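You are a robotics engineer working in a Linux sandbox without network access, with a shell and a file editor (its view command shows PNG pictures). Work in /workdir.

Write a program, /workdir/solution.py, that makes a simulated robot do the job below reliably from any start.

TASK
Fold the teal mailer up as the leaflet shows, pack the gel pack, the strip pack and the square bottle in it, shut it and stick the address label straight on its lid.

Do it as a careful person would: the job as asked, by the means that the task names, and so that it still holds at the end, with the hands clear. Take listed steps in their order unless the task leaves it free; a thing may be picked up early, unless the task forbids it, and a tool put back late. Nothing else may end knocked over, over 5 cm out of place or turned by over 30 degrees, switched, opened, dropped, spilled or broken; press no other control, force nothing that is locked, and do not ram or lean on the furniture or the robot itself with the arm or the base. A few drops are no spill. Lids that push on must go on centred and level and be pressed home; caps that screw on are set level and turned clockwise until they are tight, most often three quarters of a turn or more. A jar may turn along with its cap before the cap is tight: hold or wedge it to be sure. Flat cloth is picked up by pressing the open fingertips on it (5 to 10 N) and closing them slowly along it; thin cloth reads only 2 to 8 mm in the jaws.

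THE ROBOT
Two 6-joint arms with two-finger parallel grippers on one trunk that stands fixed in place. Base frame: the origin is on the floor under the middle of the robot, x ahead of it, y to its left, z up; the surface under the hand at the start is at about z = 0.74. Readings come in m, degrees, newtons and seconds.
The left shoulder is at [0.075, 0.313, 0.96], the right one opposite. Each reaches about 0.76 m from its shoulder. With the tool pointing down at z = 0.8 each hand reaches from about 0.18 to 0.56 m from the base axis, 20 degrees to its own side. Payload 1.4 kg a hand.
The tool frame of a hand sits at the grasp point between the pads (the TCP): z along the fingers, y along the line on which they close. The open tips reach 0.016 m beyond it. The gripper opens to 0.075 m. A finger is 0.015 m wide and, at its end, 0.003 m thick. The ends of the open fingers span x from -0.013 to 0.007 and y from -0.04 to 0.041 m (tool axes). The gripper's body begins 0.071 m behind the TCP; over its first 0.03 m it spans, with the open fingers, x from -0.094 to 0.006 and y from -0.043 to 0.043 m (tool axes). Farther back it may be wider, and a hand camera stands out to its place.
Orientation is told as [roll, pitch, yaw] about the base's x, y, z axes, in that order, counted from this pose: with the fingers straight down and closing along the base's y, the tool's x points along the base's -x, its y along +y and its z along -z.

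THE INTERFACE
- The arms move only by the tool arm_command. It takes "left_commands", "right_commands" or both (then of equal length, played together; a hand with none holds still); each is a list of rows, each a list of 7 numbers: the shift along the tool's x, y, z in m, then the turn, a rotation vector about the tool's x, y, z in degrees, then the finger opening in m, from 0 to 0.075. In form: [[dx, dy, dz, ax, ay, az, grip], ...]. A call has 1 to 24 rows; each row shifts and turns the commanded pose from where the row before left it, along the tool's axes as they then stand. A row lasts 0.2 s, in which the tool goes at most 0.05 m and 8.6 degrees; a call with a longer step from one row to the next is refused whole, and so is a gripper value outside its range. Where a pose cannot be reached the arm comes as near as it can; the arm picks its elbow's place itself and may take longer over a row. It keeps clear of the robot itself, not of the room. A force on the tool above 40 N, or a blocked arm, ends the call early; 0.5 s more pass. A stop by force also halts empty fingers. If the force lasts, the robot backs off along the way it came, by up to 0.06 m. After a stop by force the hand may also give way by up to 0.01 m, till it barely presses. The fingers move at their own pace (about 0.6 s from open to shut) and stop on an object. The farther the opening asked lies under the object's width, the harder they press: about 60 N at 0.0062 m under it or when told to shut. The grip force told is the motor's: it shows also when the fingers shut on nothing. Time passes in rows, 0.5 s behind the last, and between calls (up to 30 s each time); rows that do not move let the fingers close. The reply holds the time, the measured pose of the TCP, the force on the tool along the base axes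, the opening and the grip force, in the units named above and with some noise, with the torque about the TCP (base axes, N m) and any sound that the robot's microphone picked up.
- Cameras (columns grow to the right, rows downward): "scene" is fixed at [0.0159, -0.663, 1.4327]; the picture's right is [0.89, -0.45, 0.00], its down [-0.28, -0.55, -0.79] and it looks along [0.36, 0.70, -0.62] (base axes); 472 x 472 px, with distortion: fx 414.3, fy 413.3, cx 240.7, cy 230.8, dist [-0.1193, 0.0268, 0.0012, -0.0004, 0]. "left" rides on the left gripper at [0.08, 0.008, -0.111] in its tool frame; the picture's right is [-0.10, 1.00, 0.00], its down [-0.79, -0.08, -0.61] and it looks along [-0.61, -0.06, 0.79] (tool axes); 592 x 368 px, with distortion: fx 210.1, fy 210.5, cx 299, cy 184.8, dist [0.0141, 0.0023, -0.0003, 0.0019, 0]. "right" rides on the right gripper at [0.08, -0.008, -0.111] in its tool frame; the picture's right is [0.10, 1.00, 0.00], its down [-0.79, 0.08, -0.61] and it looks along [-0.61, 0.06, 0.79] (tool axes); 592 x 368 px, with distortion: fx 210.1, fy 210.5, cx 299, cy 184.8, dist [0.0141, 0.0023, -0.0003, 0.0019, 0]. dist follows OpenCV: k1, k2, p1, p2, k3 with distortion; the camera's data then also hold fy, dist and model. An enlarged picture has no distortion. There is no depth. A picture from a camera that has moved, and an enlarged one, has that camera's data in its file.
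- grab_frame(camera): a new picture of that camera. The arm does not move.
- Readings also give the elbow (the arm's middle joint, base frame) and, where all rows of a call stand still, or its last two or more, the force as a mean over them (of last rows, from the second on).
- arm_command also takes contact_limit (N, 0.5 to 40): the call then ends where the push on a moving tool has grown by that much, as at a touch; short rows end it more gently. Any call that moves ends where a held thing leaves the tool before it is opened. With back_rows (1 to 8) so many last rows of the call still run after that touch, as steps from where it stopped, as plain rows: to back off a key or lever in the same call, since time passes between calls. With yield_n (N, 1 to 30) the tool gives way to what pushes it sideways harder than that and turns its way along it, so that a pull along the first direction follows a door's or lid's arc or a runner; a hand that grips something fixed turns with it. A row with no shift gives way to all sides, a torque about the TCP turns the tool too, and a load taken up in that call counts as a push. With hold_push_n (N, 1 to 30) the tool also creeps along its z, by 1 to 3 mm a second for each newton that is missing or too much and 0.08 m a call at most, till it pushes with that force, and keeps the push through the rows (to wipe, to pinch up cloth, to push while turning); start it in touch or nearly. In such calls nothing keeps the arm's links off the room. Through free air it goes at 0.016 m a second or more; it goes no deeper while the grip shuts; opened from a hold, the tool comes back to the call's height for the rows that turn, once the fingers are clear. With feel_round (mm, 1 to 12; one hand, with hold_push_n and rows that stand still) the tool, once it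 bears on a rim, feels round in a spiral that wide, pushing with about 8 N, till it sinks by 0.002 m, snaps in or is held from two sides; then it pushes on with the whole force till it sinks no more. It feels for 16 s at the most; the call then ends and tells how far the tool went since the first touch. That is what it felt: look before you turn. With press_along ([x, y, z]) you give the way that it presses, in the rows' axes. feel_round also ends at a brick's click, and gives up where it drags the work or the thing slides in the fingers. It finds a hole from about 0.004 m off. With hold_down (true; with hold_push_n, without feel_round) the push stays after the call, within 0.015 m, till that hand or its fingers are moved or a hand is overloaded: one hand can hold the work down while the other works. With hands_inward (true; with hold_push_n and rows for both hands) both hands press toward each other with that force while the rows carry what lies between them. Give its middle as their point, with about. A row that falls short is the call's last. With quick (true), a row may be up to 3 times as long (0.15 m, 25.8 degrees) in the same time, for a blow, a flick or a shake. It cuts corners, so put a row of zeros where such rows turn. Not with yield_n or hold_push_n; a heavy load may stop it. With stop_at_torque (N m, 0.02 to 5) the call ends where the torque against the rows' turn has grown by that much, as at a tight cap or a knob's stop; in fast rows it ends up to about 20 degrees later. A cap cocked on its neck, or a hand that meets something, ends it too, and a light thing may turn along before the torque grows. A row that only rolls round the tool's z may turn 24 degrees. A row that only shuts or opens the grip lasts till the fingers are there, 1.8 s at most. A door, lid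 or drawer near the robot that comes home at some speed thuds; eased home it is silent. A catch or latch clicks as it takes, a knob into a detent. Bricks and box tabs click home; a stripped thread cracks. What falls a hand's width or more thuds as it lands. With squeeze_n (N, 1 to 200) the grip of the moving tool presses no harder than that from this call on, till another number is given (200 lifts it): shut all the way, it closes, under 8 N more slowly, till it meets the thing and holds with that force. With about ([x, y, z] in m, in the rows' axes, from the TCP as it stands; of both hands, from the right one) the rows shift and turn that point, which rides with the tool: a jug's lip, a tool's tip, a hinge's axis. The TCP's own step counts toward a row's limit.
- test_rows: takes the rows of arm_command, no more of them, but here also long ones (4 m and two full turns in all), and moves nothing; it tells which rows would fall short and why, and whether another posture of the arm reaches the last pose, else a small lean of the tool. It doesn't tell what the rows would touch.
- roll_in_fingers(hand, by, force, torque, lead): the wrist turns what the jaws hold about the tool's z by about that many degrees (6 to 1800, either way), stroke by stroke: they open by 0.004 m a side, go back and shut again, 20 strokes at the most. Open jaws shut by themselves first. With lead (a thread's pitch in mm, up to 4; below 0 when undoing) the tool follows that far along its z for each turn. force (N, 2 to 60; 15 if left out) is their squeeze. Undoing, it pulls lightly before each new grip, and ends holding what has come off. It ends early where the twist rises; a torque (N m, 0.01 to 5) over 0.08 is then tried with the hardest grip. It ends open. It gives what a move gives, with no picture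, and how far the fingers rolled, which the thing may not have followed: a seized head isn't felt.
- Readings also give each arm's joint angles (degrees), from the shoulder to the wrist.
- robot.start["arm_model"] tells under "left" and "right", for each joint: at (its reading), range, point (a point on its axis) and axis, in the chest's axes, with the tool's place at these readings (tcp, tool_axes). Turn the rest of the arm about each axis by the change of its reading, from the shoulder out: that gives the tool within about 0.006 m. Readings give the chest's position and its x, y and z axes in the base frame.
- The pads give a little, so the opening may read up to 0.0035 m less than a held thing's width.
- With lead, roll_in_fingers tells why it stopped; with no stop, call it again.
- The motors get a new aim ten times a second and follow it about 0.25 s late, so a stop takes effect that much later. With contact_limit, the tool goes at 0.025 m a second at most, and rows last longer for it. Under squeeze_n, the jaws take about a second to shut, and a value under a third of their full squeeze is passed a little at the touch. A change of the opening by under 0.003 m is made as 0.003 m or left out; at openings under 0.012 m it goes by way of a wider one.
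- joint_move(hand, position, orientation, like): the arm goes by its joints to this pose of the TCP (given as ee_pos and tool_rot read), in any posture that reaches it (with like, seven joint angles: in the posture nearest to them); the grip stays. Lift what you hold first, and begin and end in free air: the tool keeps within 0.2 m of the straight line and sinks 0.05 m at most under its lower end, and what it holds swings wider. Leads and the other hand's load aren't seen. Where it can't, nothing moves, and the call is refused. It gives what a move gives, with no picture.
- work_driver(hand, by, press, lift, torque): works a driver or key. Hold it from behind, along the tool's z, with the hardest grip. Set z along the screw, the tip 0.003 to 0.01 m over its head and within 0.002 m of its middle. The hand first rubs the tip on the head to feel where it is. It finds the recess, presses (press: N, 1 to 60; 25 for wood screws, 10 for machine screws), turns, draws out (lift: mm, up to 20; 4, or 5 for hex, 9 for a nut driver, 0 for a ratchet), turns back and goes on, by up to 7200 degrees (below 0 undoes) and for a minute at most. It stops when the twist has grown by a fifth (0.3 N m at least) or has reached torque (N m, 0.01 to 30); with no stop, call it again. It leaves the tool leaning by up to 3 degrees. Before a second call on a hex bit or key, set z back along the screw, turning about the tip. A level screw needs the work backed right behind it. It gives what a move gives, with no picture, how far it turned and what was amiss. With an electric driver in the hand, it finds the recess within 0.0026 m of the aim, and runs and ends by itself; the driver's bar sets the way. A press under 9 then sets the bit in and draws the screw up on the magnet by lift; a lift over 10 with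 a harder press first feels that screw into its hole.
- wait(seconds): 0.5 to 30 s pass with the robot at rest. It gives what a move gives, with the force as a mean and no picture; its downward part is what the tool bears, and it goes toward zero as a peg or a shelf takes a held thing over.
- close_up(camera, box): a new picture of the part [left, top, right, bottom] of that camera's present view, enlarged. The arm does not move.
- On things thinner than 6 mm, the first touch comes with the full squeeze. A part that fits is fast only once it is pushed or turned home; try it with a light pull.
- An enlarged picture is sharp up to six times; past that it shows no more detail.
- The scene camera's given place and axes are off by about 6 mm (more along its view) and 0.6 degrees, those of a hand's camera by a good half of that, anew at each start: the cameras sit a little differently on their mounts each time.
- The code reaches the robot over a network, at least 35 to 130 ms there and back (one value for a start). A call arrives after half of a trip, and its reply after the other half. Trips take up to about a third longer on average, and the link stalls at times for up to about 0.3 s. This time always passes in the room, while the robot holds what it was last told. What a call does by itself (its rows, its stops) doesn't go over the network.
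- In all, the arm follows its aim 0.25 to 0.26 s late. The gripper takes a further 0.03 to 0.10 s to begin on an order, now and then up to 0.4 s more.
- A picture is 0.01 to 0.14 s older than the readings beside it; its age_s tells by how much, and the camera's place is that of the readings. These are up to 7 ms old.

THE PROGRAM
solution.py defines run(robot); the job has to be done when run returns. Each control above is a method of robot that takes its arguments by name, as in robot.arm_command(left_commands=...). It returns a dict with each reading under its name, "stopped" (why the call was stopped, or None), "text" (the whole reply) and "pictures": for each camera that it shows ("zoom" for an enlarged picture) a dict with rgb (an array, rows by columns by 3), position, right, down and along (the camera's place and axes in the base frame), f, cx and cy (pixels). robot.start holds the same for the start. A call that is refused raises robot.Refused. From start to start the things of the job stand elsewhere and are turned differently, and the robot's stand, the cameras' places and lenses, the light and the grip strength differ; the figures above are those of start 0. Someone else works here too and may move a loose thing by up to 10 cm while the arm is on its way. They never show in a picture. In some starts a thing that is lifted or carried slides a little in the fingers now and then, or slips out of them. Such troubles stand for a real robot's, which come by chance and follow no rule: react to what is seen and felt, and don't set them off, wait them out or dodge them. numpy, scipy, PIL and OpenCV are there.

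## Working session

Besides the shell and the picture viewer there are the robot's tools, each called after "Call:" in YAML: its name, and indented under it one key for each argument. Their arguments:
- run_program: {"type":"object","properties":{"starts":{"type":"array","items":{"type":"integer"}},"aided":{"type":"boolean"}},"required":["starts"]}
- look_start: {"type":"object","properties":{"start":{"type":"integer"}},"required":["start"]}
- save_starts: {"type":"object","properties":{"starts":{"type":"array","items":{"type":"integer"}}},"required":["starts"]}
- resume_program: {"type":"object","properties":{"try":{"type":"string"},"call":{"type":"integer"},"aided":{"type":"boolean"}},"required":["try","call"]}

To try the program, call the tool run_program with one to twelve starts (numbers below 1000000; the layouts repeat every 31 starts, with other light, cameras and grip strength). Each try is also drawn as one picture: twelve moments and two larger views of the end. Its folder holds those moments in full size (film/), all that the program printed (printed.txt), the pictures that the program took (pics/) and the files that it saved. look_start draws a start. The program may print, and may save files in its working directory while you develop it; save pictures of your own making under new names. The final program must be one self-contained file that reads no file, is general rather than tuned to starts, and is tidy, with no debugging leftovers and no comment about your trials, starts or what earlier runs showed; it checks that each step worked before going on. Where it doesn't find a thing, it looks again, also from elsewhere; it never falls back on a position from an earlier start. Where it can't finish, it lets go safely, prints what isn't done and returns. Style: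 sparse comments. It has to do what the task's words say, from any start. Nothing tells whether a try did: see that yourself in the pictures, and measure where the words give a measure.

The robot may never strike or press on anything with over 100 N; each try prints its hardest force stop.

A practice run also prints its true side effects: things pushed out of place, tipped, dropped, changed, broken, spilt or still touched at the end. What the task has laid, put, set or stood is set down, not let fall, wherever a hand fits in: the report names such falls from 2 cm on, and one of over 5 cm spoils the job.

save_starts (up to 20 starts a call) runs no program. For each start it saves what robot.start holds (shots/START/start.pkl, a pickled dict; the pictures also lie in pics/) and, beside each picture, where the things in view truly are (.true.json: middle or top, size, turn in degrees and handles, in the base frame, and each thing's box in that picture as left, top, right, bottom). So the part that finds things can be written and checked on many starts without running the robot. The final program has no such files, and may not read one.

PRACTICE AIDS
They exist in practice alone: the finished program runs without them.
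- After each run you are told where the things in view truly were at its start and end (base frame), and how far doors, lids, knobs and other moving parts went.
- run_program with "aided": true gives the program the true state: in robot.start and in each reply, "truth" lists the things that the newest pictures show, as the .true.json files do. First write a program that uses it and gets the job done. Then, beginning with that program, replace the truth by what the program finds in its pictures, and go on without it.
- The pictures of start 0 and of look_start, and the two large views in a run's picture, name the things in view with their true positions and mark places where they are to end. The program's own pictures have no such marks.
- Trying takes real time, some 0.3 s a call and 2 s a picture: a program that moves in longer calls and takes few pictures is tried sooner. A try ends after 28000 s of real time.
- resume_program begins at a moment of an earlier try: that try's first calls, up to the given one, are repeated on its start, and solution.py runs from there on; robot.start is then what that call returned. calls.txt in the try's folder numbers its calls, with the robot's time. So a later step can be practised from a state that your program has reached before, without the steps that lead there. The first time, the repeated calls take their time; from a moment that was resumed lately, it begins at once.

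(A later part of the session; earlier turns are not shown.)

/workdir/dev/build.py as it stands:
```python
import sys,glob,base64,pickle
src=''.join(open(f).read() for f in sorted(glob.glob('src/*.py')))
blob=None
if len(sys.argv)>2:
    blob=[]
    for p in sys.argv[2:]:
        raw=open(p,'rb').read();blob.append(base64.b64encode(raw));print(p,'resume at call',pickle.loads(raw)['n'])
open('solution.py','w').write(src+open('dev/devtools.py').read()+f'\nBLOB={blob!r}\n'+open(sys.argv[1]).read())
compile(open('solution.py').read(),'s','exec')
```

```bash
cd /workdir; ls; ls runs | tail -5; wc -l src/*.py; cat dev/final.py
```

```text
dev
exp
pics
runs
shots
solution.py
src
start0
135_start135
135_start136
135_start137
135_start138
135_start139
    93 src/a_geom.py
   225 src/b_arm.py
    75 src/c_model.py
   122 src/c_room.py
   299 src/d_sight.py
   165 src/d_things.py
   256 src/e_job.py
   626 src/f_fold.py
   182 src/g_lid.py
   271 src/h_pack.py
   421 src/j_label.py
  2735 total
"""final.py [out]: the sources without development calls"""
import ast,glob,re,sys,builtins,symtable
src='\n\n'.join(open(f).read().strip('\n')+'\n' for f in sorted(glob.glob('/workdir/src/*.py')))
DEV={'log','snap','save','keep_shots','tab'}
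def dev(n):
    if isinstance(n,ast.Expr): return isinstance(n.value,ast.Call) and getattr(n.value.func,'id','') in DEV
    return isinstance(n,ast.If) and not n.orelse and all(map(dev,n.body))
tree=ast.parse(src); drop=set(); keep=set()
def walk(n):
    for c in ast.iter_child_nodes(n):
        if isinstance(c,ast.stmt) and dev(c): drop.update(range(c.lineno,c.end_lineno+1))
        else:
            if isinstance(c,ast.stmt): keep.add(c.lineno)
            walk(c)
walk(tree); assert not drop&keep,[src.split('\n')[i-1] for i in drop&keep]
out='\n'.join(l for i,l in enumerate(src.split('\n'),1) if i not in drop)
out=re.sub(r'\n{4,}','\n\n\n',out).strip('\n')+'\n'
tree=ast.parse(out)
top=symtable.symtable(out,'s','exec'); defined={s.get_name() for s in top.get_symbols() if s.is_assigned() or s.is_imported()}|set(dir(builtins))
def check(t):
    for s in t.get_symbols():
        if s.is_global() and s.is_referenced() and s.get_name() not in defined: print('UNDEFINED',s.get_name(),t.get_name())
    for c in t.get_children(): check(c)
check(top)
for f in ast.walk(tree):
    if isinstance(f,ast.FunctionDef):
        st={n.id for n in ast.walk(f) if isinstance(n,ast.Name) and isinstance(n.ctx,ast.Store)}|{a.arg for a in f.args.args}
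        ld={n.id for n in ast.walk(f) if isinstance(n,ast.Name) and isinstance(n.ctx,ast.Load)}
        if st-ld-{'_','self'}: print('unused in',f.name,st-ld-{'_','self'})
names=[n.id for n in ast.walk(tree) if isinstance(n,ast.Name) and isinstance(n.ctx,ast.Load)]+[n.attr for n in ast.walk(tree) if isinstance(n,ast.Attribute) and isinstance(n.ctx,ast.Load)]
for n in ast.walk(tree):
    nm=n.name if isinstance(n,(ast.FunctionDef,ast.ClassDef)) else n.attr if isinstance(n,ast.Attribute) and isinstance(n.ctx,ast.Store) else n.id if isinstance(n,ast.Name) and n.id.isupper() else None
    if nm and nm not in names and nm not in ('run','__init__'): print('never used',nm)
L=out.split('\n'); print(len(L),'lines; longest',max(map(len,L)),'; over 130:',sum(len(l)>130 for l in L))
open(sys.argv[1] if len(sys.argv)>1 else '/workdir/solution.py','w').write(out)
```

```bash
cd /workdir; cat exp/e60.py; python3 dev/final.py; cp solution.py /tmp/final_a.py; python3 dev/build.py exp/e60.py; ls -la solution.py; awk 'length>130{print FILENAME": "FNR": "$0}' src/*.py | grep -v 'log(\|snap(\|tab(' 
```

```text
def experiment(job):
    job.work()
2660 lines; longest 142 ; over 130: 7
-rw-r--r-- 1 agent agent 145321 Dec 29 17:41 solution.py
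src/d_sight.py: 244:         ok &= (sample(shot.covered(placed), uv + 4 * n) == 0) | (abs(EDGE_AT[:, :2]) < (95, 50)).all(1) & (self.folds['back'] < 30)
src/d_things.py: 63:         shot.kinds = {'table': morph(table, cv2.MORPH_OPEN, 5), 'thing': morph(morph(~(table | teal), cv2.MORPH_CLOSE, 3), cv2.MORPH_OPEN, 5),
src/d_things.py: 139:             return max((place @ flat(0, 0, 90 * k, 0) for k in range(4)), key=lambda T: self.cover(shots, values, apply(T, FEEDER)))
src/f_fold.py: 236:             return [{arm: aim} for aim in self.front_aims(flip, along, slant)[2][:3:2]] + self.cranking(flip, along, slant, *there)
src/f_fold.py: 246:             self.go(arm, *[pinch.aim(there, {'front': a}, press=8 + max(0, a - 110) / 5) for a in np.linspace(80, 156, 9)], rest=1)
src/g_lid.py: 75:             aims = [self.comb_aim(comb, self.WING, stage, upright, back=back) for stage, back in ((0, 40), (0, 0), (30, 0), (60, 0))]
src/h_pack.py: 113:         for x, y, yaw in block(np.arange(max(self.edge + 45, 290), 540, 15), np.arange(clear_from + 35, 560, 15), range(0, 360, 30)):
```

Call:
run_program:
  starts: [140,142,144,147,149,150,151,152,153,156,143,146]
  aided: true

```text
start 140: the program ran to its end; ended at 965 s after 641 calls; force stops 0; side effects: none; picture: runs/136_start140/film.png
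truly, at the start (base frame, m): teal mailer middle [0.443, 0.061, 0.742], turned -116.0 degrees; gel pack middle [0.683, 0.265, 0.748], turned 118.0 degrees; teal mailer inside top [0.446, 0.059, 0.743], turned -116.0 degrees; strip pack middle [0.499, 0.352, 0.748], turned -129.0 degrees; square bottle middle [0.386, 0.303, 0.755], turned 155.0 degrees; address label middle [0.586, -0.373, 0.815], turned -72.0 degrees; teal mailer right front ear middle [0.317, -0.009, 0.742], turned to -0.0 degrees (shut 90.0, open 0.0); teal mailer right wall top middle [0.372, -0.082, 0.742], turned to -0.0 degrees (shut 90.0, open 0.0); teal mailer right inner wall middle [0.358, -0.111, 0.742], turned to -0.0 degrees (shut 90.0, open 0.0); teal mailer right outer wall middle [0.386, -0.053, 0.742], turned to -0.0 degrees (shut 90.0, open 0.0); teal mailer front wall middle [0.369, 0.098, 0.742], turned to -0.0 degrees (shut 90.0, open 0.0); teal mailer right back ear middle [0.463, -0.082, 0.742], turned to -0.0 degrees (shut 90.0, open 0.0); teal mailer left front ear middle [0.422, 0.203, 0.742], turned to -0.0 degrees (shut 90.0, open 0.0); teal mailer back wall middle [0.517, 0.024, 0.742], turned to -0.0 degrees (shut 90.0, open 0.0); teal mailer left outer wall middle [0.499, 0.175, 0.742], turned to -0.0 degrees (shut 90.0, open 0.0); teal mailer right lid wing middle [0.543, -0.109, 0.742], turned to -0.0 degrees (shut 90.0, open 0.0)
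truly, at the end (base frame, m): teal mailer middle [0.386, -0.007, 0.741], turned -92.0 degrees; address label middle [0.384, -0.026, 0.799], turned -93.0 degrees; teal mailer right wall top middle [0.383, -0.103, 0.8], turned to 83.2 degrees (shut 90.0, open 0.0); teal mailer left wall top middle [0.389, 0.088, 0.8], turned to 86.7 degrees (shut 90.0, open 0.0); teal mailer right front ear middle [0.352, -0.102, 0.769], turned to 89.5 degrees (shut 90.0, open 0.0); teal mailer right outer wall middle [0.383, -0.106, 0.771], turned to 89.6 degrees (shut 90.0, open 0.0); teal mailer left front ear middle [0.358, 0.089, 0.769], turned to 89.5 degrees (shut 90.0, open 0.0); teal mailer right inner wall middle [0.383, -0.099, 0.772], turned to 96.1 degrees (shut 90.0, open 0.0); teal mailer left outer wall middle [0.389, 0.091, 0.771], turned to 89.5 degrees (shut 90.0, open 0.0); teal mailer left inner wall middle [0.389, 0.084, 0.771], turned to 92.6 degrees (shut 90.0, open 0.0); teal mailer left lid wing middle [0.389, 0.075, 0.777], turned to 103.3 degrees (shut 90.0, open 0.0); teal mailer lid middle [0.386, -0.007, 0.797], turned to 91.3 degrees (shut 90.0, open 0.0); teal mailer front wall middle [0.331, -0.006, 0.77], turned to 89.2 degrees (shut 90.0, open 0.0); teal mailer tuck flap middle [0.334, -0.006, 0.769], turned to 88.3 degrees (shut 90.0, open 0.0); teal mailer back wall middle [0.439, -0.009, 0.771], turned to 91.2 degrees (shut 90.0, open 0.0); label feeder middle [0.622, -0.362, 0.777], turned -72.0 degrees
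truly, parts that move: teal mailer right front ear turns from 90 (shut) to 0 (open) degrees: -0 at the start, -51.4 to 141.5 on the way, 89.5 at the end; teal mailer right wall top turns from 90 (shut) to 0 (open) degrees: -0 at the start, -0 to 98.5 on the way, 83.2 at the end; teal mailer right inner wall turns from 90 (shut) to 0 (open) degrees: -0 at the start, -0 to 99.8 on the way, 96.1 at the end; teal mailer right outer wall turns from 90 (shut) to 0 (open) degrees: -0 at the start, -0 to 90.5 on the way, 89.6 at the end; teal mailer front wall turns from 90 (shut) to 0 (open) degrees: -0 at the start, -0 to 154.3 on the way, 89.2 at the end; teal mailer right back ear turns from 90 (shut) to 0 (open) degrees: -0 at the start, -0 to 145.5 on the way, 89.5 at the end; teal mailer left front ear turns from 90 (shut) to 0 (open) degrees: -0 at the start, -51.4 to 163.1 on the way, 89.5 at the end; teal mailer back wall turns from 90 (shut) to 0 (open) degrees: -0 at the start, -0.9 to 130.1 on the way, 91.2 at the end
The mailer is folded, packed, shut and labelled.

start 142: the program ran to its end; ended at 934 s after 611 calls; force stops 0; side effects: none; picture: runs/136_start142/film.png
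truly, at the start (base frame, m): teal mailer middle [0.349, -0.051, 0.741], turned -115.0 degrees; gel pack middle [0.444, 0.295, 0.748], turned 134.0 degrees; teal mailer inside top [0.353, -0.052, 0.743], turned -115.0 degrees; strip pack middle [0.594, 0.229, 0.748], turned -99.0 degrees; square bottle middle [0.316, 0.258, 0.755], turned 109.0 degrees; address label middle [0.461, -0.397, 0.815], turned -115.0 degrees; teal mailer right front ear middle [0.226, -0.125, 0.741], turned to -0.0 degrees (shut 90.0, open 0.0); teal mailer front wall middle [0.274, -0.016, 0.741], turned to 0.0 degrees (shut 90.0, open 0.0); teal mailer left front ear middle [0.324, 0.091, 0.741], turned to -0.0 degrees (shut 90.0, open 0.0); teal mailer right outer wall middle [0.296, -0.167, 0.741], turned to -0.0 degrees (shut 90.0, open 0.0); teal mailer left inner wall middle [0.429, 0.124, 0.741], turned to 0.0 degrees (shut 90.0, open 0.0); teal mailer right wall top middle [0.283, -0.196, 0.741], turned to 0.0 degrees (shut 90.0, open 0.0); teal mailer left wall top middle [0.416, 0.095, 0.741], turned to 0.0 degrees (shut 90.0, open 0.0); teal mailer left outer wall middle [0.402, 0.065, 0.741], turned to -0.0 degrees (shut 90.0, open 0.0); teal mailer right inner wall middle [0.27, -0.225, 0.741], turned to 0.0 degrees (shut 90.0, open 0.0); teal mailer right back ear middle [0.374, -0.192, 0.741], turned to 0.0 degrees (shut 90.0, open 0.0)
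truly, at the end (base frame, m): teal mailer middle [0.406, 0.002, 0.741], turned -82.0 degrees; address label middle [0.407, -0.022, 0.799], turned -83.0 degrees; teal mailer left wall top middle [0.393, 0.096, 0.8], turned to 85.8 degrees (shut 90.0, open 0.0); teal mailer right wall top middle [0.419, -0.092, 0.799], turned to 91.3 degrees (shut 90.0, open 0.0); teal mailer right front ear middle [0.389, -0.096, 0.769], turned to 89.5 degrees (shut 90.0, open 0.0); teal mailer left front ear middle [0.363, 0.092, 0.769], turned to 89.5 degrees (shut 90.0, open 0.0); teal mailer left outer wall middle [0.393, 0.1, 0.771], turned to 89.5 degrees (shut 90.0, open 0.0); label feeder middle [0.495, -0.412, 0.777], turned -115.0 degrees; teal mailer right outer wall middle [0.42, -0.096, 0.771], turned to 89.5 degrees (shut 90.0, open 0.0); teal mailer left inner wall middle [0.394, 0.092, 0.772], turned to 93.4 degrees (shut 90.0, open 0.0); teal mailer right inner wall middle [0.419, -0.089, 0.771], turned to 88.0 degrees (shut 90.0, open 0.0); teal mailer left lid wing middle [0.396, 0.083, 0.777], turned to 103.3 degrees (shut 90.0, open 0.0); teal mailer right lid wing middle [0.418, -0.079, 0.776], turned to 103.2 degrees (shut 90.0, open 0.0); teal mailer front wall middle [0.352, -0.006, 0.77], turned to 89.2 degrees (shut 90.0, open 0.0); teal mailer tuck flap middle [0.355, -0.005, 0.769], turned to 88.2 degrees (shut 90.0, open 0.0); teal mailer lid middle [0.407, 0.002, 0.797], turned to 91.3 degrees (shut 90.0, open 0.0)
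truly, parts that move: teal mailer right front ear turns from 90 (shut) to 0 (open) degrees: -0 at the start, -54.5 to 139.1 on the way, 89.5 at the end; teal mailer front wall turns from 90 (shut) to 0 (open) degrees: 0 at the start, 0 to 155.2 on the way, 89.2 at the end; teal mailer left front ear turns from 90 (shut) to 0 (open) degrees: -0 at the start, -54.5 to 155.7 on the way, 89.5 at the end; teal mailer right outer wall turns from 90 (shut) to 0 (open) degrees: -0 at the start, -0 to 90.5 on the way, 89.5 at the end; teal mailer left inner wall turns from 90 (shut) to 0 (open) degrees: 0 at the start, 0 to 105.7 on the way, 93.4 at the end; teal mailer right wall top turns from 90 (shut) to 0 (open) degrees: 0 at the start, 0 to 99.1 on the way, 91.3 at the end; teal mailer left wall top turns from 90 (shut) to 0 (open) degrees: 0 at the start, 0 to 98.3 on the way, 85.8 at the end; teal mailer left outer wall turns from 90 (shut) to 0 (open) degrees: -0 at the start, -0 to 90.5 on the way, 89.5 at the end
The mailer is folded, packed, shut and labelled.

start 144: the program ran to its end; ended at 994 s after 640 calls; force stops 0; side effects: none; picture: runs/136_start144/film.png
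truly, at the start (base frame, m): teal mailer middle [0.358, -0.155, 0.742], turned -56.0 degrees; gel pack middle [0.423, 0.174, 0.748], turned -161.0 degrees; teal mailer inside top [0.362, -0.153, 0.743], turned -56.0 degrees; strip pack middle [0.388, 0.281, 0.748], turned 96.0 degrees; square bottle middle [0.313, 0.133, 0.755], turned -64.0 degrees; address label middle [0.499, -0.391, 0.815], turned -114.0 degrees; teal mailer front wall middle [0.29, -0.202, 0.742], turned to -0.0 degrees (shut 90.0, open 0.0); teal mailer right outer wall middle [0.43, -0.26, 0.742], turned to -0.0 degrees (shut 90.0, open 0.0); teal mailer right front ear middle [0.358, -0.299, 0.742], turned to -0.0 degrees (shut 90.0, open 0.0); teal mailer left back ear middle [0.359, -0.011, 0.742], turned to -0.0 degrees (shut 90.0, open 0.0); teal mailer back wall middle [0.427, -0.108, 0.742], turned to -0.0 degrees (shut 90.0, open 0.0); teal mailer left inner wall middle [0.25, 0.003, 0.742], turned to -0.0 degrees (shut 90.0, open 0.0); teal mailer left wall top middle [0.268, -0.023, 0.742], turned to -0.0 degrees (shut 90.0, open 0.0); teal mailer left lid wing middle [0.434, 0.028, 0.742], turned to -0.0 degrees (shut 90.0, open 0.0); teal mailer right wall top middle [0.449, -0.287, 0.742], turned to -0.0 degrees (shut 90.0, open 0.0); teal mailer left outer wall middle [0.286, -0.05, 0.742], turned to -0.0 degrees (shut 90.0, open 0.0)
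truly, at the end (base frame, m): teal mailer middle [0.391, -0.003, 0.741], turned -83.0 degrees; address label middle [0.389, -0.027, 0.799], turned -84.0 degrees; teal mailer left wall top middle [0.38, 0.092, 0.8], turned to 88.2 degrees (shut 90.0, open 0.0); teal mailer right wall top middle [0.402, -0.097, 0.799], turned to 91.6 degrees (shut 90.0, open 0.0); teal mailer right front ear middle [0.371, -0.101, 0.769], turned to 89.5 degrees (shut 90.0, open 0.0); teal mailer left front ear middle [0.35, 0.088, 0.769], turned to 89.5 degrees (shut 90.0, open 0.0); teal mailer left outer wall middle [0.38, 0.095, 0.771], turned to 89.5 degrees (shut 90.0, open 0.0); teal mailer right outer wall middle [0.402, -0.101, 0.771], turned to 89.5 degrees (shut 90.0, open 0.0); teal mailer left inner wall middle [0.381, 0.088, 0.771], turned to 91.1 degrees (shut 90.0, open 0.0); teal mailer right inner wall middle [0.401, -0.093, 0.771], turned to 87.7 degrees (shut 90.0, open 0.0); teal mailer left lid wing middle [0.382, 0.079, 0.777], turned to 103.2 degrees (shut 90.0, open 0.0); teal mailer right lid wing middle [0.401, -0.084, 0.776], turned to 103.2 degrees (shut 90.0, open 0.0); label feeder middle [0.533, -0.406, 0.777], turned -114.0 degrees; teal mailer front wall middle [0.337, -0.009, 0.77], turned to 89.3 degrees (shut 90.0, open 0.0); teal mailer tuck flap middle [0.34, -0.008, 0.769], turned to 88.1 degrees (shut 90.0, open 0.0); teal mailer lid middle [0.391, -0.003, 0.797], turned to 91.4 degrees (shut 90.0, open 0.0)
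truly, parts that move: teal mailer front wall turns from 90 (shut) to 0 (open) degrees: -0 at the start, -0 to 154.9 on the way, 89.3 at the end; teal mailer right outer wall turns from 90 (shut) to 0 (open) degrees: -0 at the start, -0.1 to 90.5 on the way, 89.5 at the end; teal mailer right front ear turns from 90 (shut) to 0 (open) degrees: -0 at the start, -53.6 to 138.6 on the way, 89.5 at the end; teal mailer left back ear turns from 90 (shut) to 0 (open) degrees: -0 at the start, -0 to 146.4 on the way, 89.5 at the end; teal mailer back wall turns from 90 (shut) to 0 (open) degrees: -0 at the start, -1.1 to 130.2 on the way, 91.1 at the end; teal mailer left inner wall turns from 90 (shut) to 0 (open) degrees: -0 at the start, -0 to 109.4 on the way, 91.1 at the end; teal mailer left wall top turns from 90 (shut) to 0 (open) degrees: -0 at the start, -0 to 98.2 on the way, 88.2 at the end; teal mailer left lid wing turns from 90 (shut) to 0 (open) degrees: -0 at the start, -0.8 to 172 on the way, 103.2 at the end
The mailer is folded, packed, shut and labelled.

start 147: the program ran to its end; ended at 983 s after 634 calls; force stops 0; side effects: none; picture: runs/136_start147/film.png
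truly, at the start (base frame, m): teal mailer middle [0.45, 0.081, 0.742], turned -142.0 degrees; gel pack middle [0.385, 0.301, 0.748], turned -141.0 degrees; teal mailer inside top [0.452, 0.078, 0.743], turned -142.0 degrees; strip pack middle [0.634, 0.337, 0.748], turned 88.0 degrees; square bottle middle [0.435, 0.442, 0.755], turned -30.0 degrees; address label middle [0.586, -0.255, 0.815], turned -94.0 degrees; teal mailer right inner wall middle [0.298, -0.035, 0.742], turned to -0.0 degrees (shut 90.0, open 0.0); teal mailer right wall top middle [0.323, -0.016, 0.742], turned to -0.0 degrees (shut 90.0, open 0.0); teal mailer right outer wall middle [0.349, 0.004, 0.742], turned to -0.0 degrees (shut 90.0, open 0.0); teal mailer right front ear middle [0.306, 0.074, 0.742], turned to -0.0 degrees (shut 90.0, open 0.0); teal mailer right back ear middle [0.405, -0.056, 0.742], turned to -0.0 degrees (shut 90.0, open 0.0); teal mailer front wall middle [0.4, 0.147, 0.742], turned to -0.0 degrees (shut 90.0, open 0.0); teal mailer right lid wing middle [0.465, -0.115, 0.742], turned to -0.0 degrees (shut 90.0, open 0.0); teal mailer back wall middle [0.501, 0.015, 0.742], turned to -0.0 degrees (shut 90.0, open 0.0); teal mailer left front ear middle [0.494, 0.218, 0.742], turned to -0.0 degrees (shut 90.0, open 0.0); teal mailer lid middle [0.55, -0.049, 0.742], turned to 0.0 degrees (shut 90.0, open 0.0)
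truly, at the end (base frame, m): teal mailer middle [0.392, -0.016, 0.741], turned -86.0 degrees; address label middle [0.392, -0.04, 0.799], turned -86.0 degrees; teal mailer right wall top middle [0.399, -0.111, 0.8], turned to 81.3 degrees (shut 90.0, open 0.0); teal mailer left wall top middle [0.385, 0.079, 0.8], turned to 85.0 degrees (shut 90.0, open 0.0); teal mailer right front ear middle [0.369, -0.113, 0.769], turned to 89.5 degrees (shut 90.0, open 0.0); teal mailer left front ear middle [0.354, 0.076, 0.769], turned to 89.5 degrees (shut 90.0, open 0.0); teal mailer right outer wall middle [0.399, -0.114, 0.771], turned to 89.6 degrees (shut 90.0, open 0.0); teal mailer left outer wall middle [0.384, 0.082, 0.771], turned to 89.5 degrees (shut 90.0, open 0.0); teal mailer right inner wall middle [0.399, -0.107, 0.772], turned to 97.9 degrees (shut 90.0, open 0.0); teal mailer left inner wall middle [0.385, 0.075, 0.772], turned to 94.3 degrees (shut 90.0, open 0.0); teal mailer left lid wing middle [0.387, 0.066, 0.777], turned to 103.3 degrees (shut 90.0, open 0.0); teal mailer front wall middle [0.338, -0.02, 0.77], turned to 89.3 degrees (shut 90.0, open 0.0); teal mailer tuck flap middle [0.341, -0.02, 0.769], turned to 88.1 degrees (shut 90.0, open 0.0); teal mailer lid middle [0.392, -0.016, 0.797], turned to 91.4 degrees (shut 90.0, open 0.0); teal mailer back wall middle [0.445, -0.012, 0.771], turned to 91.1 degrees (shut 90.0, open 0.0); label feeder middle [0.622, -0.257, 0.777], turned -94.0 degrees
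truly, parts that move: teal mailer right inner wall turns from 90 (shut) to 0 (open) degrees: -0 at the start, -0 to 109.8 on the way, 97.9 at the end; teal mailer right wall top turns from 90 (shut) to 0 (open) degrees: -0 at the start, -0 to 98.3 on the way, 81.3 at the end; teal mailer right outer wall turns from 90 (shut) to 0 (open) degrees: -0 at the start, -0.2 to 90.5 on the way, 89.6 at the end; teal mailer right front ear turns from 90 (shut) to 0 (open) degrees: -0 at the start, -54.8 to 140.2 on the way, 89.5 at the end; teal mailer right back ear turns from 90 (shut) to 0 (open) degrees: -0 at the start, -0.7 to 146.7 on the way, 89.5 at the end; teal mailer front wall turns from 90 (shut) to 0 (open) degrees: -0 at the start, -0 to 155.3 on the way, 89.3 at the end; teal mailer right lid wing turns from 90 (shut) to 0 (open) degrees: -0 at the start, -0 to 172 on the way, 103.2 at the end; teal mailer back wall turns from 90 (shut) to 0 (open) degrees: -0 at the start, -0.5 to 134.7 on the way, 91.1 at the end
The mailer is folded, packed, shut and labelled.

start 149: the program ran to its end; ended at 1049 s after 650 calls; force stops 0; side effects: none; picture: runs/136_start149/film.png
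truly, at the start (base frame, m): teal mailer middle [0.461, -0.19, 0.741], turned -86.0 degrees; gel pack middle [0.649, 0.195, 0.748], turned 21.0 degrees; teal mailer inside top [0.465, -0.189, 0.743], turned -86.0 degrees; strip pack middle [0.532, 0.152, 0.748], turned -115.0 degrees; square bottle middle [0.396, 0.109, 0.755], turned -140.0 degrees; address label middle [0.613, -0.503, 0.815], turned -80.0 degrees; teal mailer front wall middle [0.379, -0.196, 0.741], turned to 0.0 degrees (shut 90.0, open 0.0); teal mailer left front ear middle [0.371, -0.077, 0.741], turned to -0.0 degrees (shut 90.0, open 0.0); teal mailer right front ear middle [0.389, -0.314, 0.741], turned to -0.0 degrees (shut 90.0, open 0.0); teal mailer left outer wall middle [0.452, -0.063, 0.741], turned to -0.0 degrees (shut 90.0, open 0.0); teal mailer right outer wall middle [0.471, -0.317, 0.741], turned to -0.0 degrees (shut 90.0, open 0.0); teal mailer left wall top middle [0.449, -0.03, 0.741], turned to 0.0 degrees (shut 90.0, open 0.0); manifold lid middle [0.393, 0.624, 0.765], turned -90.0 degrees; teal mailer back wall middle [0.544, -0.184, 0.741], turned to -0.0 degrees (shut 90.0, open 0.0); teal mailer right wall top middle [0.473, -0.349, 0.741], turned to 0.0 degrees (shut 90.0, open 0.0); teal mailer left inner wall middle [0.447, 0.001, 0.741], turned to 0.0 degrees (shut 90.0, open 0.0)
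truly, at the end (base frame, m): teal mailer middle [0.383, -0.011, 0.741], turned -90.0 degrees; address label middle [0.379, -0.029, 0.799], turned -90.0 degrees; teal mailer right wall top middle [0.383, -0.106, 0.8], turned to 88.2 degrees (shut 90.0, open 0.0); teal mailer left wall top middle [0.382, 0.084, 0.8], turned to 88.0 degrees (shut 90.0, open 0.0); teal mailer right front ear middle [0.352, -0.106, 0.769], turned to 89.5 degrees (shut 90.0, open 0.0); teal mailer right outer wall middle [0.383, -0.109, 0.771], turned to 89.5 degrees (shut 90.0, open 0.0); teal mailer left front ear middle [0.352, 0.084, 0.769], turned to 89.5 degrees (shut 90.0, open 0.0); teal mailer right inner wall middle [0.383, -0.102, 0.771], turned to 91.1 degrees (shut 90.0, open 0.0); teal mailer left outer wall middle [0.382, 0.088, 0.771], turned to 89.5 degrees (shut 90.0, open 0.0); teal mailer left inner wall middle [0.382, 0.08, 0.771], turned to 91.3 degrees (shut 90.0, open 0.0); teal mailer left lid wing middle [0.383, 0.071, 0.777], turned to 103.3 degrees (shut 90.0, open 0.0); teal mailer lid middle [0.383, -0.011, 0.797], turned to 91.4 degrees (shut 90.0, open 0.0); teal mailer front wall middle [0.328, -0.011, 0.77], turned to 89.3 degrees (shut 90.0, open 0.0); teal mailer tuck flap middle [0.331, -0.011, 0.769], turned to 88.2 degrees (shut 90.0, open 0.0); teal mailer back wall middle [0.436, -0.011, 0.771], turned to 91.1 degrees (shut 90.0, open 0.0); manifold lid middle [0.393, 0.624, 0.765], turned -90.0 degrees
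truly, parts that move: teal mailer front wall turns from 90 (shut) to 0 (open) degrees: 0 at the start, 0 to 154.4 on the way, 89.3 at the end; teal mailer left front ear turns from 90 (shut) to 0 (open) degrees: -0 at the start, -51.7 to 160.9 on the way, 89.5 at the end; teal mailer right front ear turns from 90 (shut) to 0 (open) degrees: -0 at the start, -51.7 to 135.1 on the way, 89.5 at the end; teal mailer left outer wall turns from 90 (shut) to 0 (open) degrees: -0 at the start, -0 to 90.5 on the way, 89.5 at the end; teal mailer right outer wall turns from 90 (shut) to 0 (open) degrees: -0 at the start, -0.1 to 90.5 on the way, 89.5 at the end; teal mailer left wall top turns from 90 (shut) to 0 (open) degrees: 0 at the start, 0 to 98.5 on the way, 88 at the end; teal mailer back wall turns from 90 (shut) to 0 (open) degrees: -0 at the start, -0.9 to 132.9 on the way, 91.1 at the end; teal mailer right wall top turns from 90 (shut) to 0 (open) degrees: 0 at the start, 0 to 97.9 on the way, 88.2 at the end
The mailer is folded, packed, shut and labelled.

start 150: the program ran to its end; ended at 921 s after 617 calls; force stops 1, the hardest at 40 N; side effects: none; picture: runs/136_start150/film.png
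truly, at the start (base frame, m): teal mailer middle [0.443, -0.138, 0.741], turned -111.0 degrees; gel pack middle [0.52, 0.215, 0.748], turned -84.0 degrees; teal mailer inside top [0.447, -0.139, 0.743], turned -111.0 degrees; strip pack middle [0.389, 0.116, 0.748], turned 103.0 degrees; square bottle middle [0.392, 0.224, 0.755], turned 127.0 degrees; address label middle [0.438, -0.522, 0.815], turned -100.0 degrees; teal mailer left front ear middle [0.409, 0.002, 0.741], turned to -0.0 degrees (shut 90.0, open 0.0); teal mailer right front ear middle [0.324, -0.219, 0.741], turned to -0.0 degrees (shut 90.0, open 0.0); teal mailer front wall middle [0.366, -0.108, 0.741], turned to 0.0 degrees (shut 90.0, open 0.0); teal mailer left wall top middle [0.5, 0.011, 0.741], turned to 0.0 degrees (shut 90.0, open 0.0); teal mailer left inner wall middle [0.512, 0.041, 0.741], turned to 0.0 degrees (shut 90.0, open 0.0); teal mailer left outer wall middle [0.489, -0.019, 0.741], turned to -0.0 degrees (shut 90.0, open 0.0); teal mailer right outer wall middle [0.397, -0.257, 0.741], turned to -0.0 degrees (shut 90.0, open 0.0); teal mailer right wall top middle [0.386, -0.287, 0.741], turned to 0.0 degrees (shut 90.0, open 0.0); teal mailer right inner wall middle [0.374, -0.317, 0.741], turned to 0.0 degrees (shut 90.0, open 0.0); teal mailer right back ear middle [0.477, -0.278, 0.741], turned to 0.0 degrees (shut 90.0, open 0.0)
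truly, at the end (base frame, m): teal mailer middle [0.397, -0.003, 0.741], turned -85.0 degrees; address label middle [0.396, -0.024, 0.799], turned -84.0 degrees; teal mailer left wall top middle [0.388, 0.092, 0.8], turned to 88.3 degrees (shut 90.0, open 0.0); teal mailer right wall top middle [0.405, -0.097, 0.799], turned to 91.8 degrees (shut 90.0, open 0.0); teal mailer right front ear middle [0.374, -0.1, 0.769], turned to 89.5 degrees (shut 90.0, open 0.0); teal mailer left front ear middle [0.358, 0.09, 0.769], turned to 89.5 degrees (shut 90.0, open 0.0); teal mailer left outer wall middle [0.388, 0.096, 0.771], turned to 89.5 degrees (shut 90.0, open 0.0); teal mailer right outer wall middle [0.405, -0.101, 0.771], turned to 89.5 degrees (shut 90.0, open 0.0); teal mailer left inner wall middle [0.389, 0.089, 0.771], turned to 91.0 degrees (shut 90.0, open 0.0); teal mailer right inner wall middle [0.404, -0.094, 0.771], turned to 87.5 degrees (shut 90.0, open 0.0); teal mailer left lid wing middle [0.39, 0.079, 0.777], turned to 103.3 degrees (shut 90.0, open 0.0); teal mailer right lid wing middle [0.404, -0.084, 0.776], turned to 103.2 degrees (shut 90.0, open 0.0); teal mailer front wall middle [0.342, -0.007, 0.77], turned to 89.3 degrees (shut 90.0, open 0.0); teal mailer tuck flap middle [0.345, -0.007, 0.769], turned to 88.2 degrees (shut 90.0, open 0.0); label feeder middle [0.474, -0.529, 0.777], turned -100.0 degrees; teal mailer lid middle [0.397, -0.002, 0.797], turned to 91.4 degrees (shut 90.0, open 0.0)
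truly, parts that move: teal mailer left front ear turns from 90 (shut) to 0 (open) degrees: -0 at the start, -56 to 156.6 on the way, 89.5 at the end; teal mailer right front ear turns from 90 (shut) to 0 (open) degrees: -0 at the start, -56 to 142 on the way, 89.5 at the end; teal mailer front wall turns from 90 (shut) to 0 (open) degrees: 0 at the start, 0 to 155.6 on the way, 89.3 at the end; teal mailer left wall top turns from 90 (shut) to 0 (open) degrees: 0 at the start, 0 to 99.4 on the way, 88.3 at the end; teal mailer left inner wall turns from 90 (shut) to 0 (open) degrees: 0 at the start, 0 to 106.3 on the way, 91 at the end; teal mailer left outer wall turns from 90 (shut) to 0 (open) degrees: -0 at the start, -0 to 90.5 on the way, 89.5 at the end; teal mailer right outer wall turns from 90 (shut) to 0 (open) degrees: -0 at the start, -0 to 90.5 on the way, 89.5 at the end; teal mailer right wall top turns from 90 (shut) to 0 (open) degrees: 0 at the start, -0.1 to 99 on the way, 91.8 at the end
The mailer is folded, packed, shut and labelled.

start 151: the program ran to its end; ended at 1013 s after 644 calls; force stops 2, the hardest at 40 N; side effects: none; picture: runs/136_start151/film.png
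truly, at the start (base frame, m): teal mailer middle [0.49, 0.03, 0.742], turned -129.0 degrees; gel pack middle [0.546, 0.275, 0.748], turned -35.0 degrees; teal mailer inside top [0.493, 0.027, 0.743], turned -129.0 degrees; strip pack middle [0.564, 0.396, 0.748], turned 82.0 degrees; square bottle middle [0.41, 0.248, 0.755], turned -108.0 degrees; address label middle [0.571, -0.319, 0.815], turned -81.0 degrees; teal mailer right front ear middle [0.352, -0.012, 0.742], turned to -0.0 degrees (shut 90.0, open 0.0); teal mailer right inner wall middle [0.37, -0.12, 0.742], turned to -0.0 degrees (shut 90.0, open 0.0); teal mailer right wall top middle [0.39, -0.095, 0.742], turned to -0.0 degrees (shut 90.0, open 0.0); teal mailer right outer wall middle [0.41, -0.07, 0.742], turned to -0.0 degrees (shut 90.0, open 0.0); teal mailer front wall middle [0.425, 0.081, 0.742], turned to -0.0 degrees (shut 90.0, open 0.0); teal mailer right back ear middle [0.479, -0.114, 0.742], turned to -0.0 degrees (shut 90.0, open 0.0); teal mailer left front ear middle [0.5, 0.173, 0.742], turned to -0.0 degrees (shut 90.0, open 0.0); teal mailer back wall middle [0.555, -0.022, 0.742], turned to -0.0 degrees (shut 90.0, open 0.0); teal mailer right lid wing middle [0.551, -0.158, 0.742], turned to -0.0 degrees (shut 90.0, open 0.0); teal mailer left outer wall middle [0.569, 0.129, 0.742], turned to -0.0 degrees (shut 90.0, open 0.0)
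truly, at the end (base frame, m): teal mailer middle [0.4, -0.007, 0.741], turned -85.0 degrees; address label middle [0.402, -0.031, 0.799], turned -85.0 degrees; teal mailer right wall top middle [0.409, -0.102, 0.799], turned to 91.6 degrees (shut 90.0, open 0.0); teal mailer left wall top middle [0.391, 0.088, 0.8], turned to 86.6 degrees (shut 90.0, open 0.0); teal mailer right front ear middle [0.378, -0.105, 0.769], turned to 89.5 degrees (shut 90.0, open 0.0); teal mailer left front ear middle [0.361, 0.085, 0.769], turned to 89.5 degrees (shut 90.0, open 0.0); teal mailer left outer wall middle [0.391, 0.091, 0.771], turned to 89.5 degrees (shut 90.0, open 0.0); teal mailer right outer wall middle [0.409, -0.105, 0.771], turned to 89.5 degrees (shut 90.0, open 0.0); teal mailer right inner wall middle [0.408, -0.098, 0.771], turned to 87.7 degrees (shut 90.0, open 0.0); teal mailer left inner wall middle [0.391, 0.084, 0.771], turned to 92.6 degrees (shut 90.0, open 0.0); teal mailer right lid wing middle [0.408, -0.089, 0.777], turned to 103.2 degrees (shut 90.0, open 0.0); teal mailer left lid wing middle [0.393, 0.075, 0.777], turned to 103.3 degrees (shut 90.0, open 0.0); teal mailer front wall middle [0.346, -0.012, 0.77], turned to 89.3 degrees (shut 90.0, open 0.0); teal mailer tuck flap middle [0.349, -0.012, 0.769], turned to 88.1 degrees (shut 90.0, open 0.0); teal mailer lid middle [0.4, -0.007, 0.797], turned to 91.4 degrees (shut 90.0, open 0.0); label feeder middle [0.607, -0.313, 0.777], turned -82.0 degrees
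truly, parts that move: teal mailer right front ear turns from 90 (shut) to 0 (open) degrees: -0 at the start, -52.8 to 142.6 on the way, 89.5 at the end; teal mailer right inner wall turns from 90 (shut) to 0 (open) degrees: -0 at the start, -0 to 107.9 on the way, 87.7 at the end; teal mailer right wall top turns from 90 (shut) to 0 (open) degrees: -0 at the start, -0 to 97.9 on the way, 91.6 at the end; teal mailer right outer wall turns from 90 (shut) to 0 (open) degrees: -0 at the start, -0 to 90.5 on the way, 89.5 at the end; teal mailer front wall turns from 90 (shut) to 0 (open) degrees: -0 at the start, -0 to 154.7 on the way, 89.3 at the end; teal mailer right back ear turns from 90 (shut) to 0 (open) degrees: -0 at the start, -0.2 to 147.5 on the way, 89.5 at the end; teal mailer left front ear turns from 90 (shut) to 0 (open) degrees: -0 at the start, -52.8 to 140 on the way, 89.5 at the end; teal mailer back wall turns from 90 (shut) to 0 (open) degrees: -0 at the start, -1.9 to 134.2 on the way, 91.1 at the end
The mailer is folded, packed, shut and labelled.

start 152: the program ran to its end; ended at 1019 s after 655 calls; force stops 0; side effects: none; picture: runs/136_start152/film.png
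truly, at the start (base frame, m): teal mailer middle [0.467, -0.074, 0.741], turned -111.0 degrees; gel pack middle [0.601, 0.28, 0.748], turned -142.0 degrees; teal mailer inside top [0.47, -0.075, 0.743], turned -111.0 degrees; strip pack middle [0.696, 0.176, 0.748], turned 2.0 degrees; square bottle middle [0.422, 0.23, 0.755], turned 117.0 degrees; address label middle [0.462, -0.451, 0.815], turned -75.0 degrees; label feeder middle [0.498, -0.442, 0.777], turned -75.0 degrees; manifold lid middle [0.443, 0.674, 0.765], turned -90.0 degrees; teal mailer right inner wall middle [0.397, -0.252, 0.741], turned to 0.0 degrees (shut 90.0, open 0.0); teal mailer right wall top middle [0.409, -0.223, 0.741], turned to 0.0 degrees (shut 90.0, open 0.0); teal mailer right outer wall middle [0.42, -0.192, 0.741], turned to -0.0 degrees (shut 90.0, open 0.0); teal mailer right back ear middle [0.5, -0.214, 0.741], turned to 0.0 degrees (shut 90.0, open 0.0); teal mailer right front ear middle [0.347, -0.154, 0.741], turned to -0.0 degrees (shut 90.0, open 0.0); stopcock holder middle [0.55, 0.69, 0.748], turned -90.0 degrees; teal mailer right lid wing middle [0.581, -0.234, 0.741], turned to 0.0 degrees (shut 90.0, open 0.0)
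truly, at the end (base frame, m): teal mailer middle [0.42, -0.008, 0.741], turned -81.0 degrees; address label middle [0.423, -0.03, 0.799], turned -81.0 degrees; teal mailer left wall top middle [0.405, 0.086, 0.8], turned to 84.6 degrees (shut 90.0, open 0.0); teal mailer right wall top middle [0.436, -0.102, 0.799], turned to 92.1 degrees (shut 90.0, open 0.0); teal mailer right front ear middle [0.405, -0.106, 0.769], turned to 89.5 degrees (shut 90.0, open 0.0); teal mailer left front ear middle [0.375, 0.081, 0.769], turned to 89.5 degrees (shut 90.0, open 0.0); teal mailer left outer wall middle [0.404, 0.09, 0.771], turned to 89.5 degrees (shut 90.0, open 0.0); teal mailer left inner wall middle [0.406, 0.083, 0.772], turned to 94.7 degrees (shut 90.0, open 0.0); teal mailer right outer wall middle [0.436, -0.105, 0.771], turned to 89.5 degrees (shut 90.0, open 0.0); teal mailer right inner wall middle [0.435, -0.098, 0.771], turned to 87.1 degrees (shut 90.0, open 0.0); teal mailer left lid wing middle [0.408, 0.074, 0.777], turned to 103.3 degrees (shut 90.0, open 0.0); label feeder middle [0.498, -0.442, 0.777], turned -75.0 degrees; teal mailer front wall middle [0.367, -0.016, 0.77], turned to 89.2 degrees (shut 90.0, open 0.0); teal mailer tuck flap middle [0.37, -0.016, 0.769], turned to 88.2 degrees (shut 90.0, open 0.0); teal mailer lid middle [0.421, -0.007, 0.797], turned to 91.3 degrees (shut 90.0, open 0.0); teal mailer back wall middle [0.473, 0.001, 0.771], turned to 91.2 degrees (shut 90.0, open 0.0)
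truly, parts that move: teal mailer right inner wall turns from 90 (shut) to 0 (open) degrees: 0 at the start, 0 to 99.7 on the way, 87.1 at the end; teal mailer right wall top turns from 90 (shut) to 0 (open) degrees: 0 at the start, 0 to 99.2 on the way, 92.1 at the end; teal mailer right outer wall turns from 90 (shut) to 0 (open) degrees: -0 at the start, -1.5 to 90.5 on the way, 89.5 at the end; teal mailer right back ear turns from 90 (shut) to 0 (open) degrees: 0 at the start, -0.5 to 145.2 on the way, 89.5 at the end; teal mailer right front ear turns from 90 (shut) to 0 (open) degrees: -0 at the start, -52.9 to 142.9 on the way, 89.5 at the end; teal mailer right lid wing turns from 90 (shut) to 0 (open) degrees: 0 at the start, 0 to 172 on the way, 103.2 at the end; teal mailer left front ear turns from 90 (shut) to 0 (open) degrees: -0 at the start, -52.9 to 151.3 on the way, 89.5 at the end; teal mailer front wall turns from 90 (shut) to 0 (open) degrees: 0 at the start, 0 to 154.7 on the way, 89.2 at the end
The mailer is folded, packed, shut and labelled.

start 153: the program ran to its end; ended at 1134 s after 721 calls; force stops 0; side effects: none; picture: runs/136_start153/film.png
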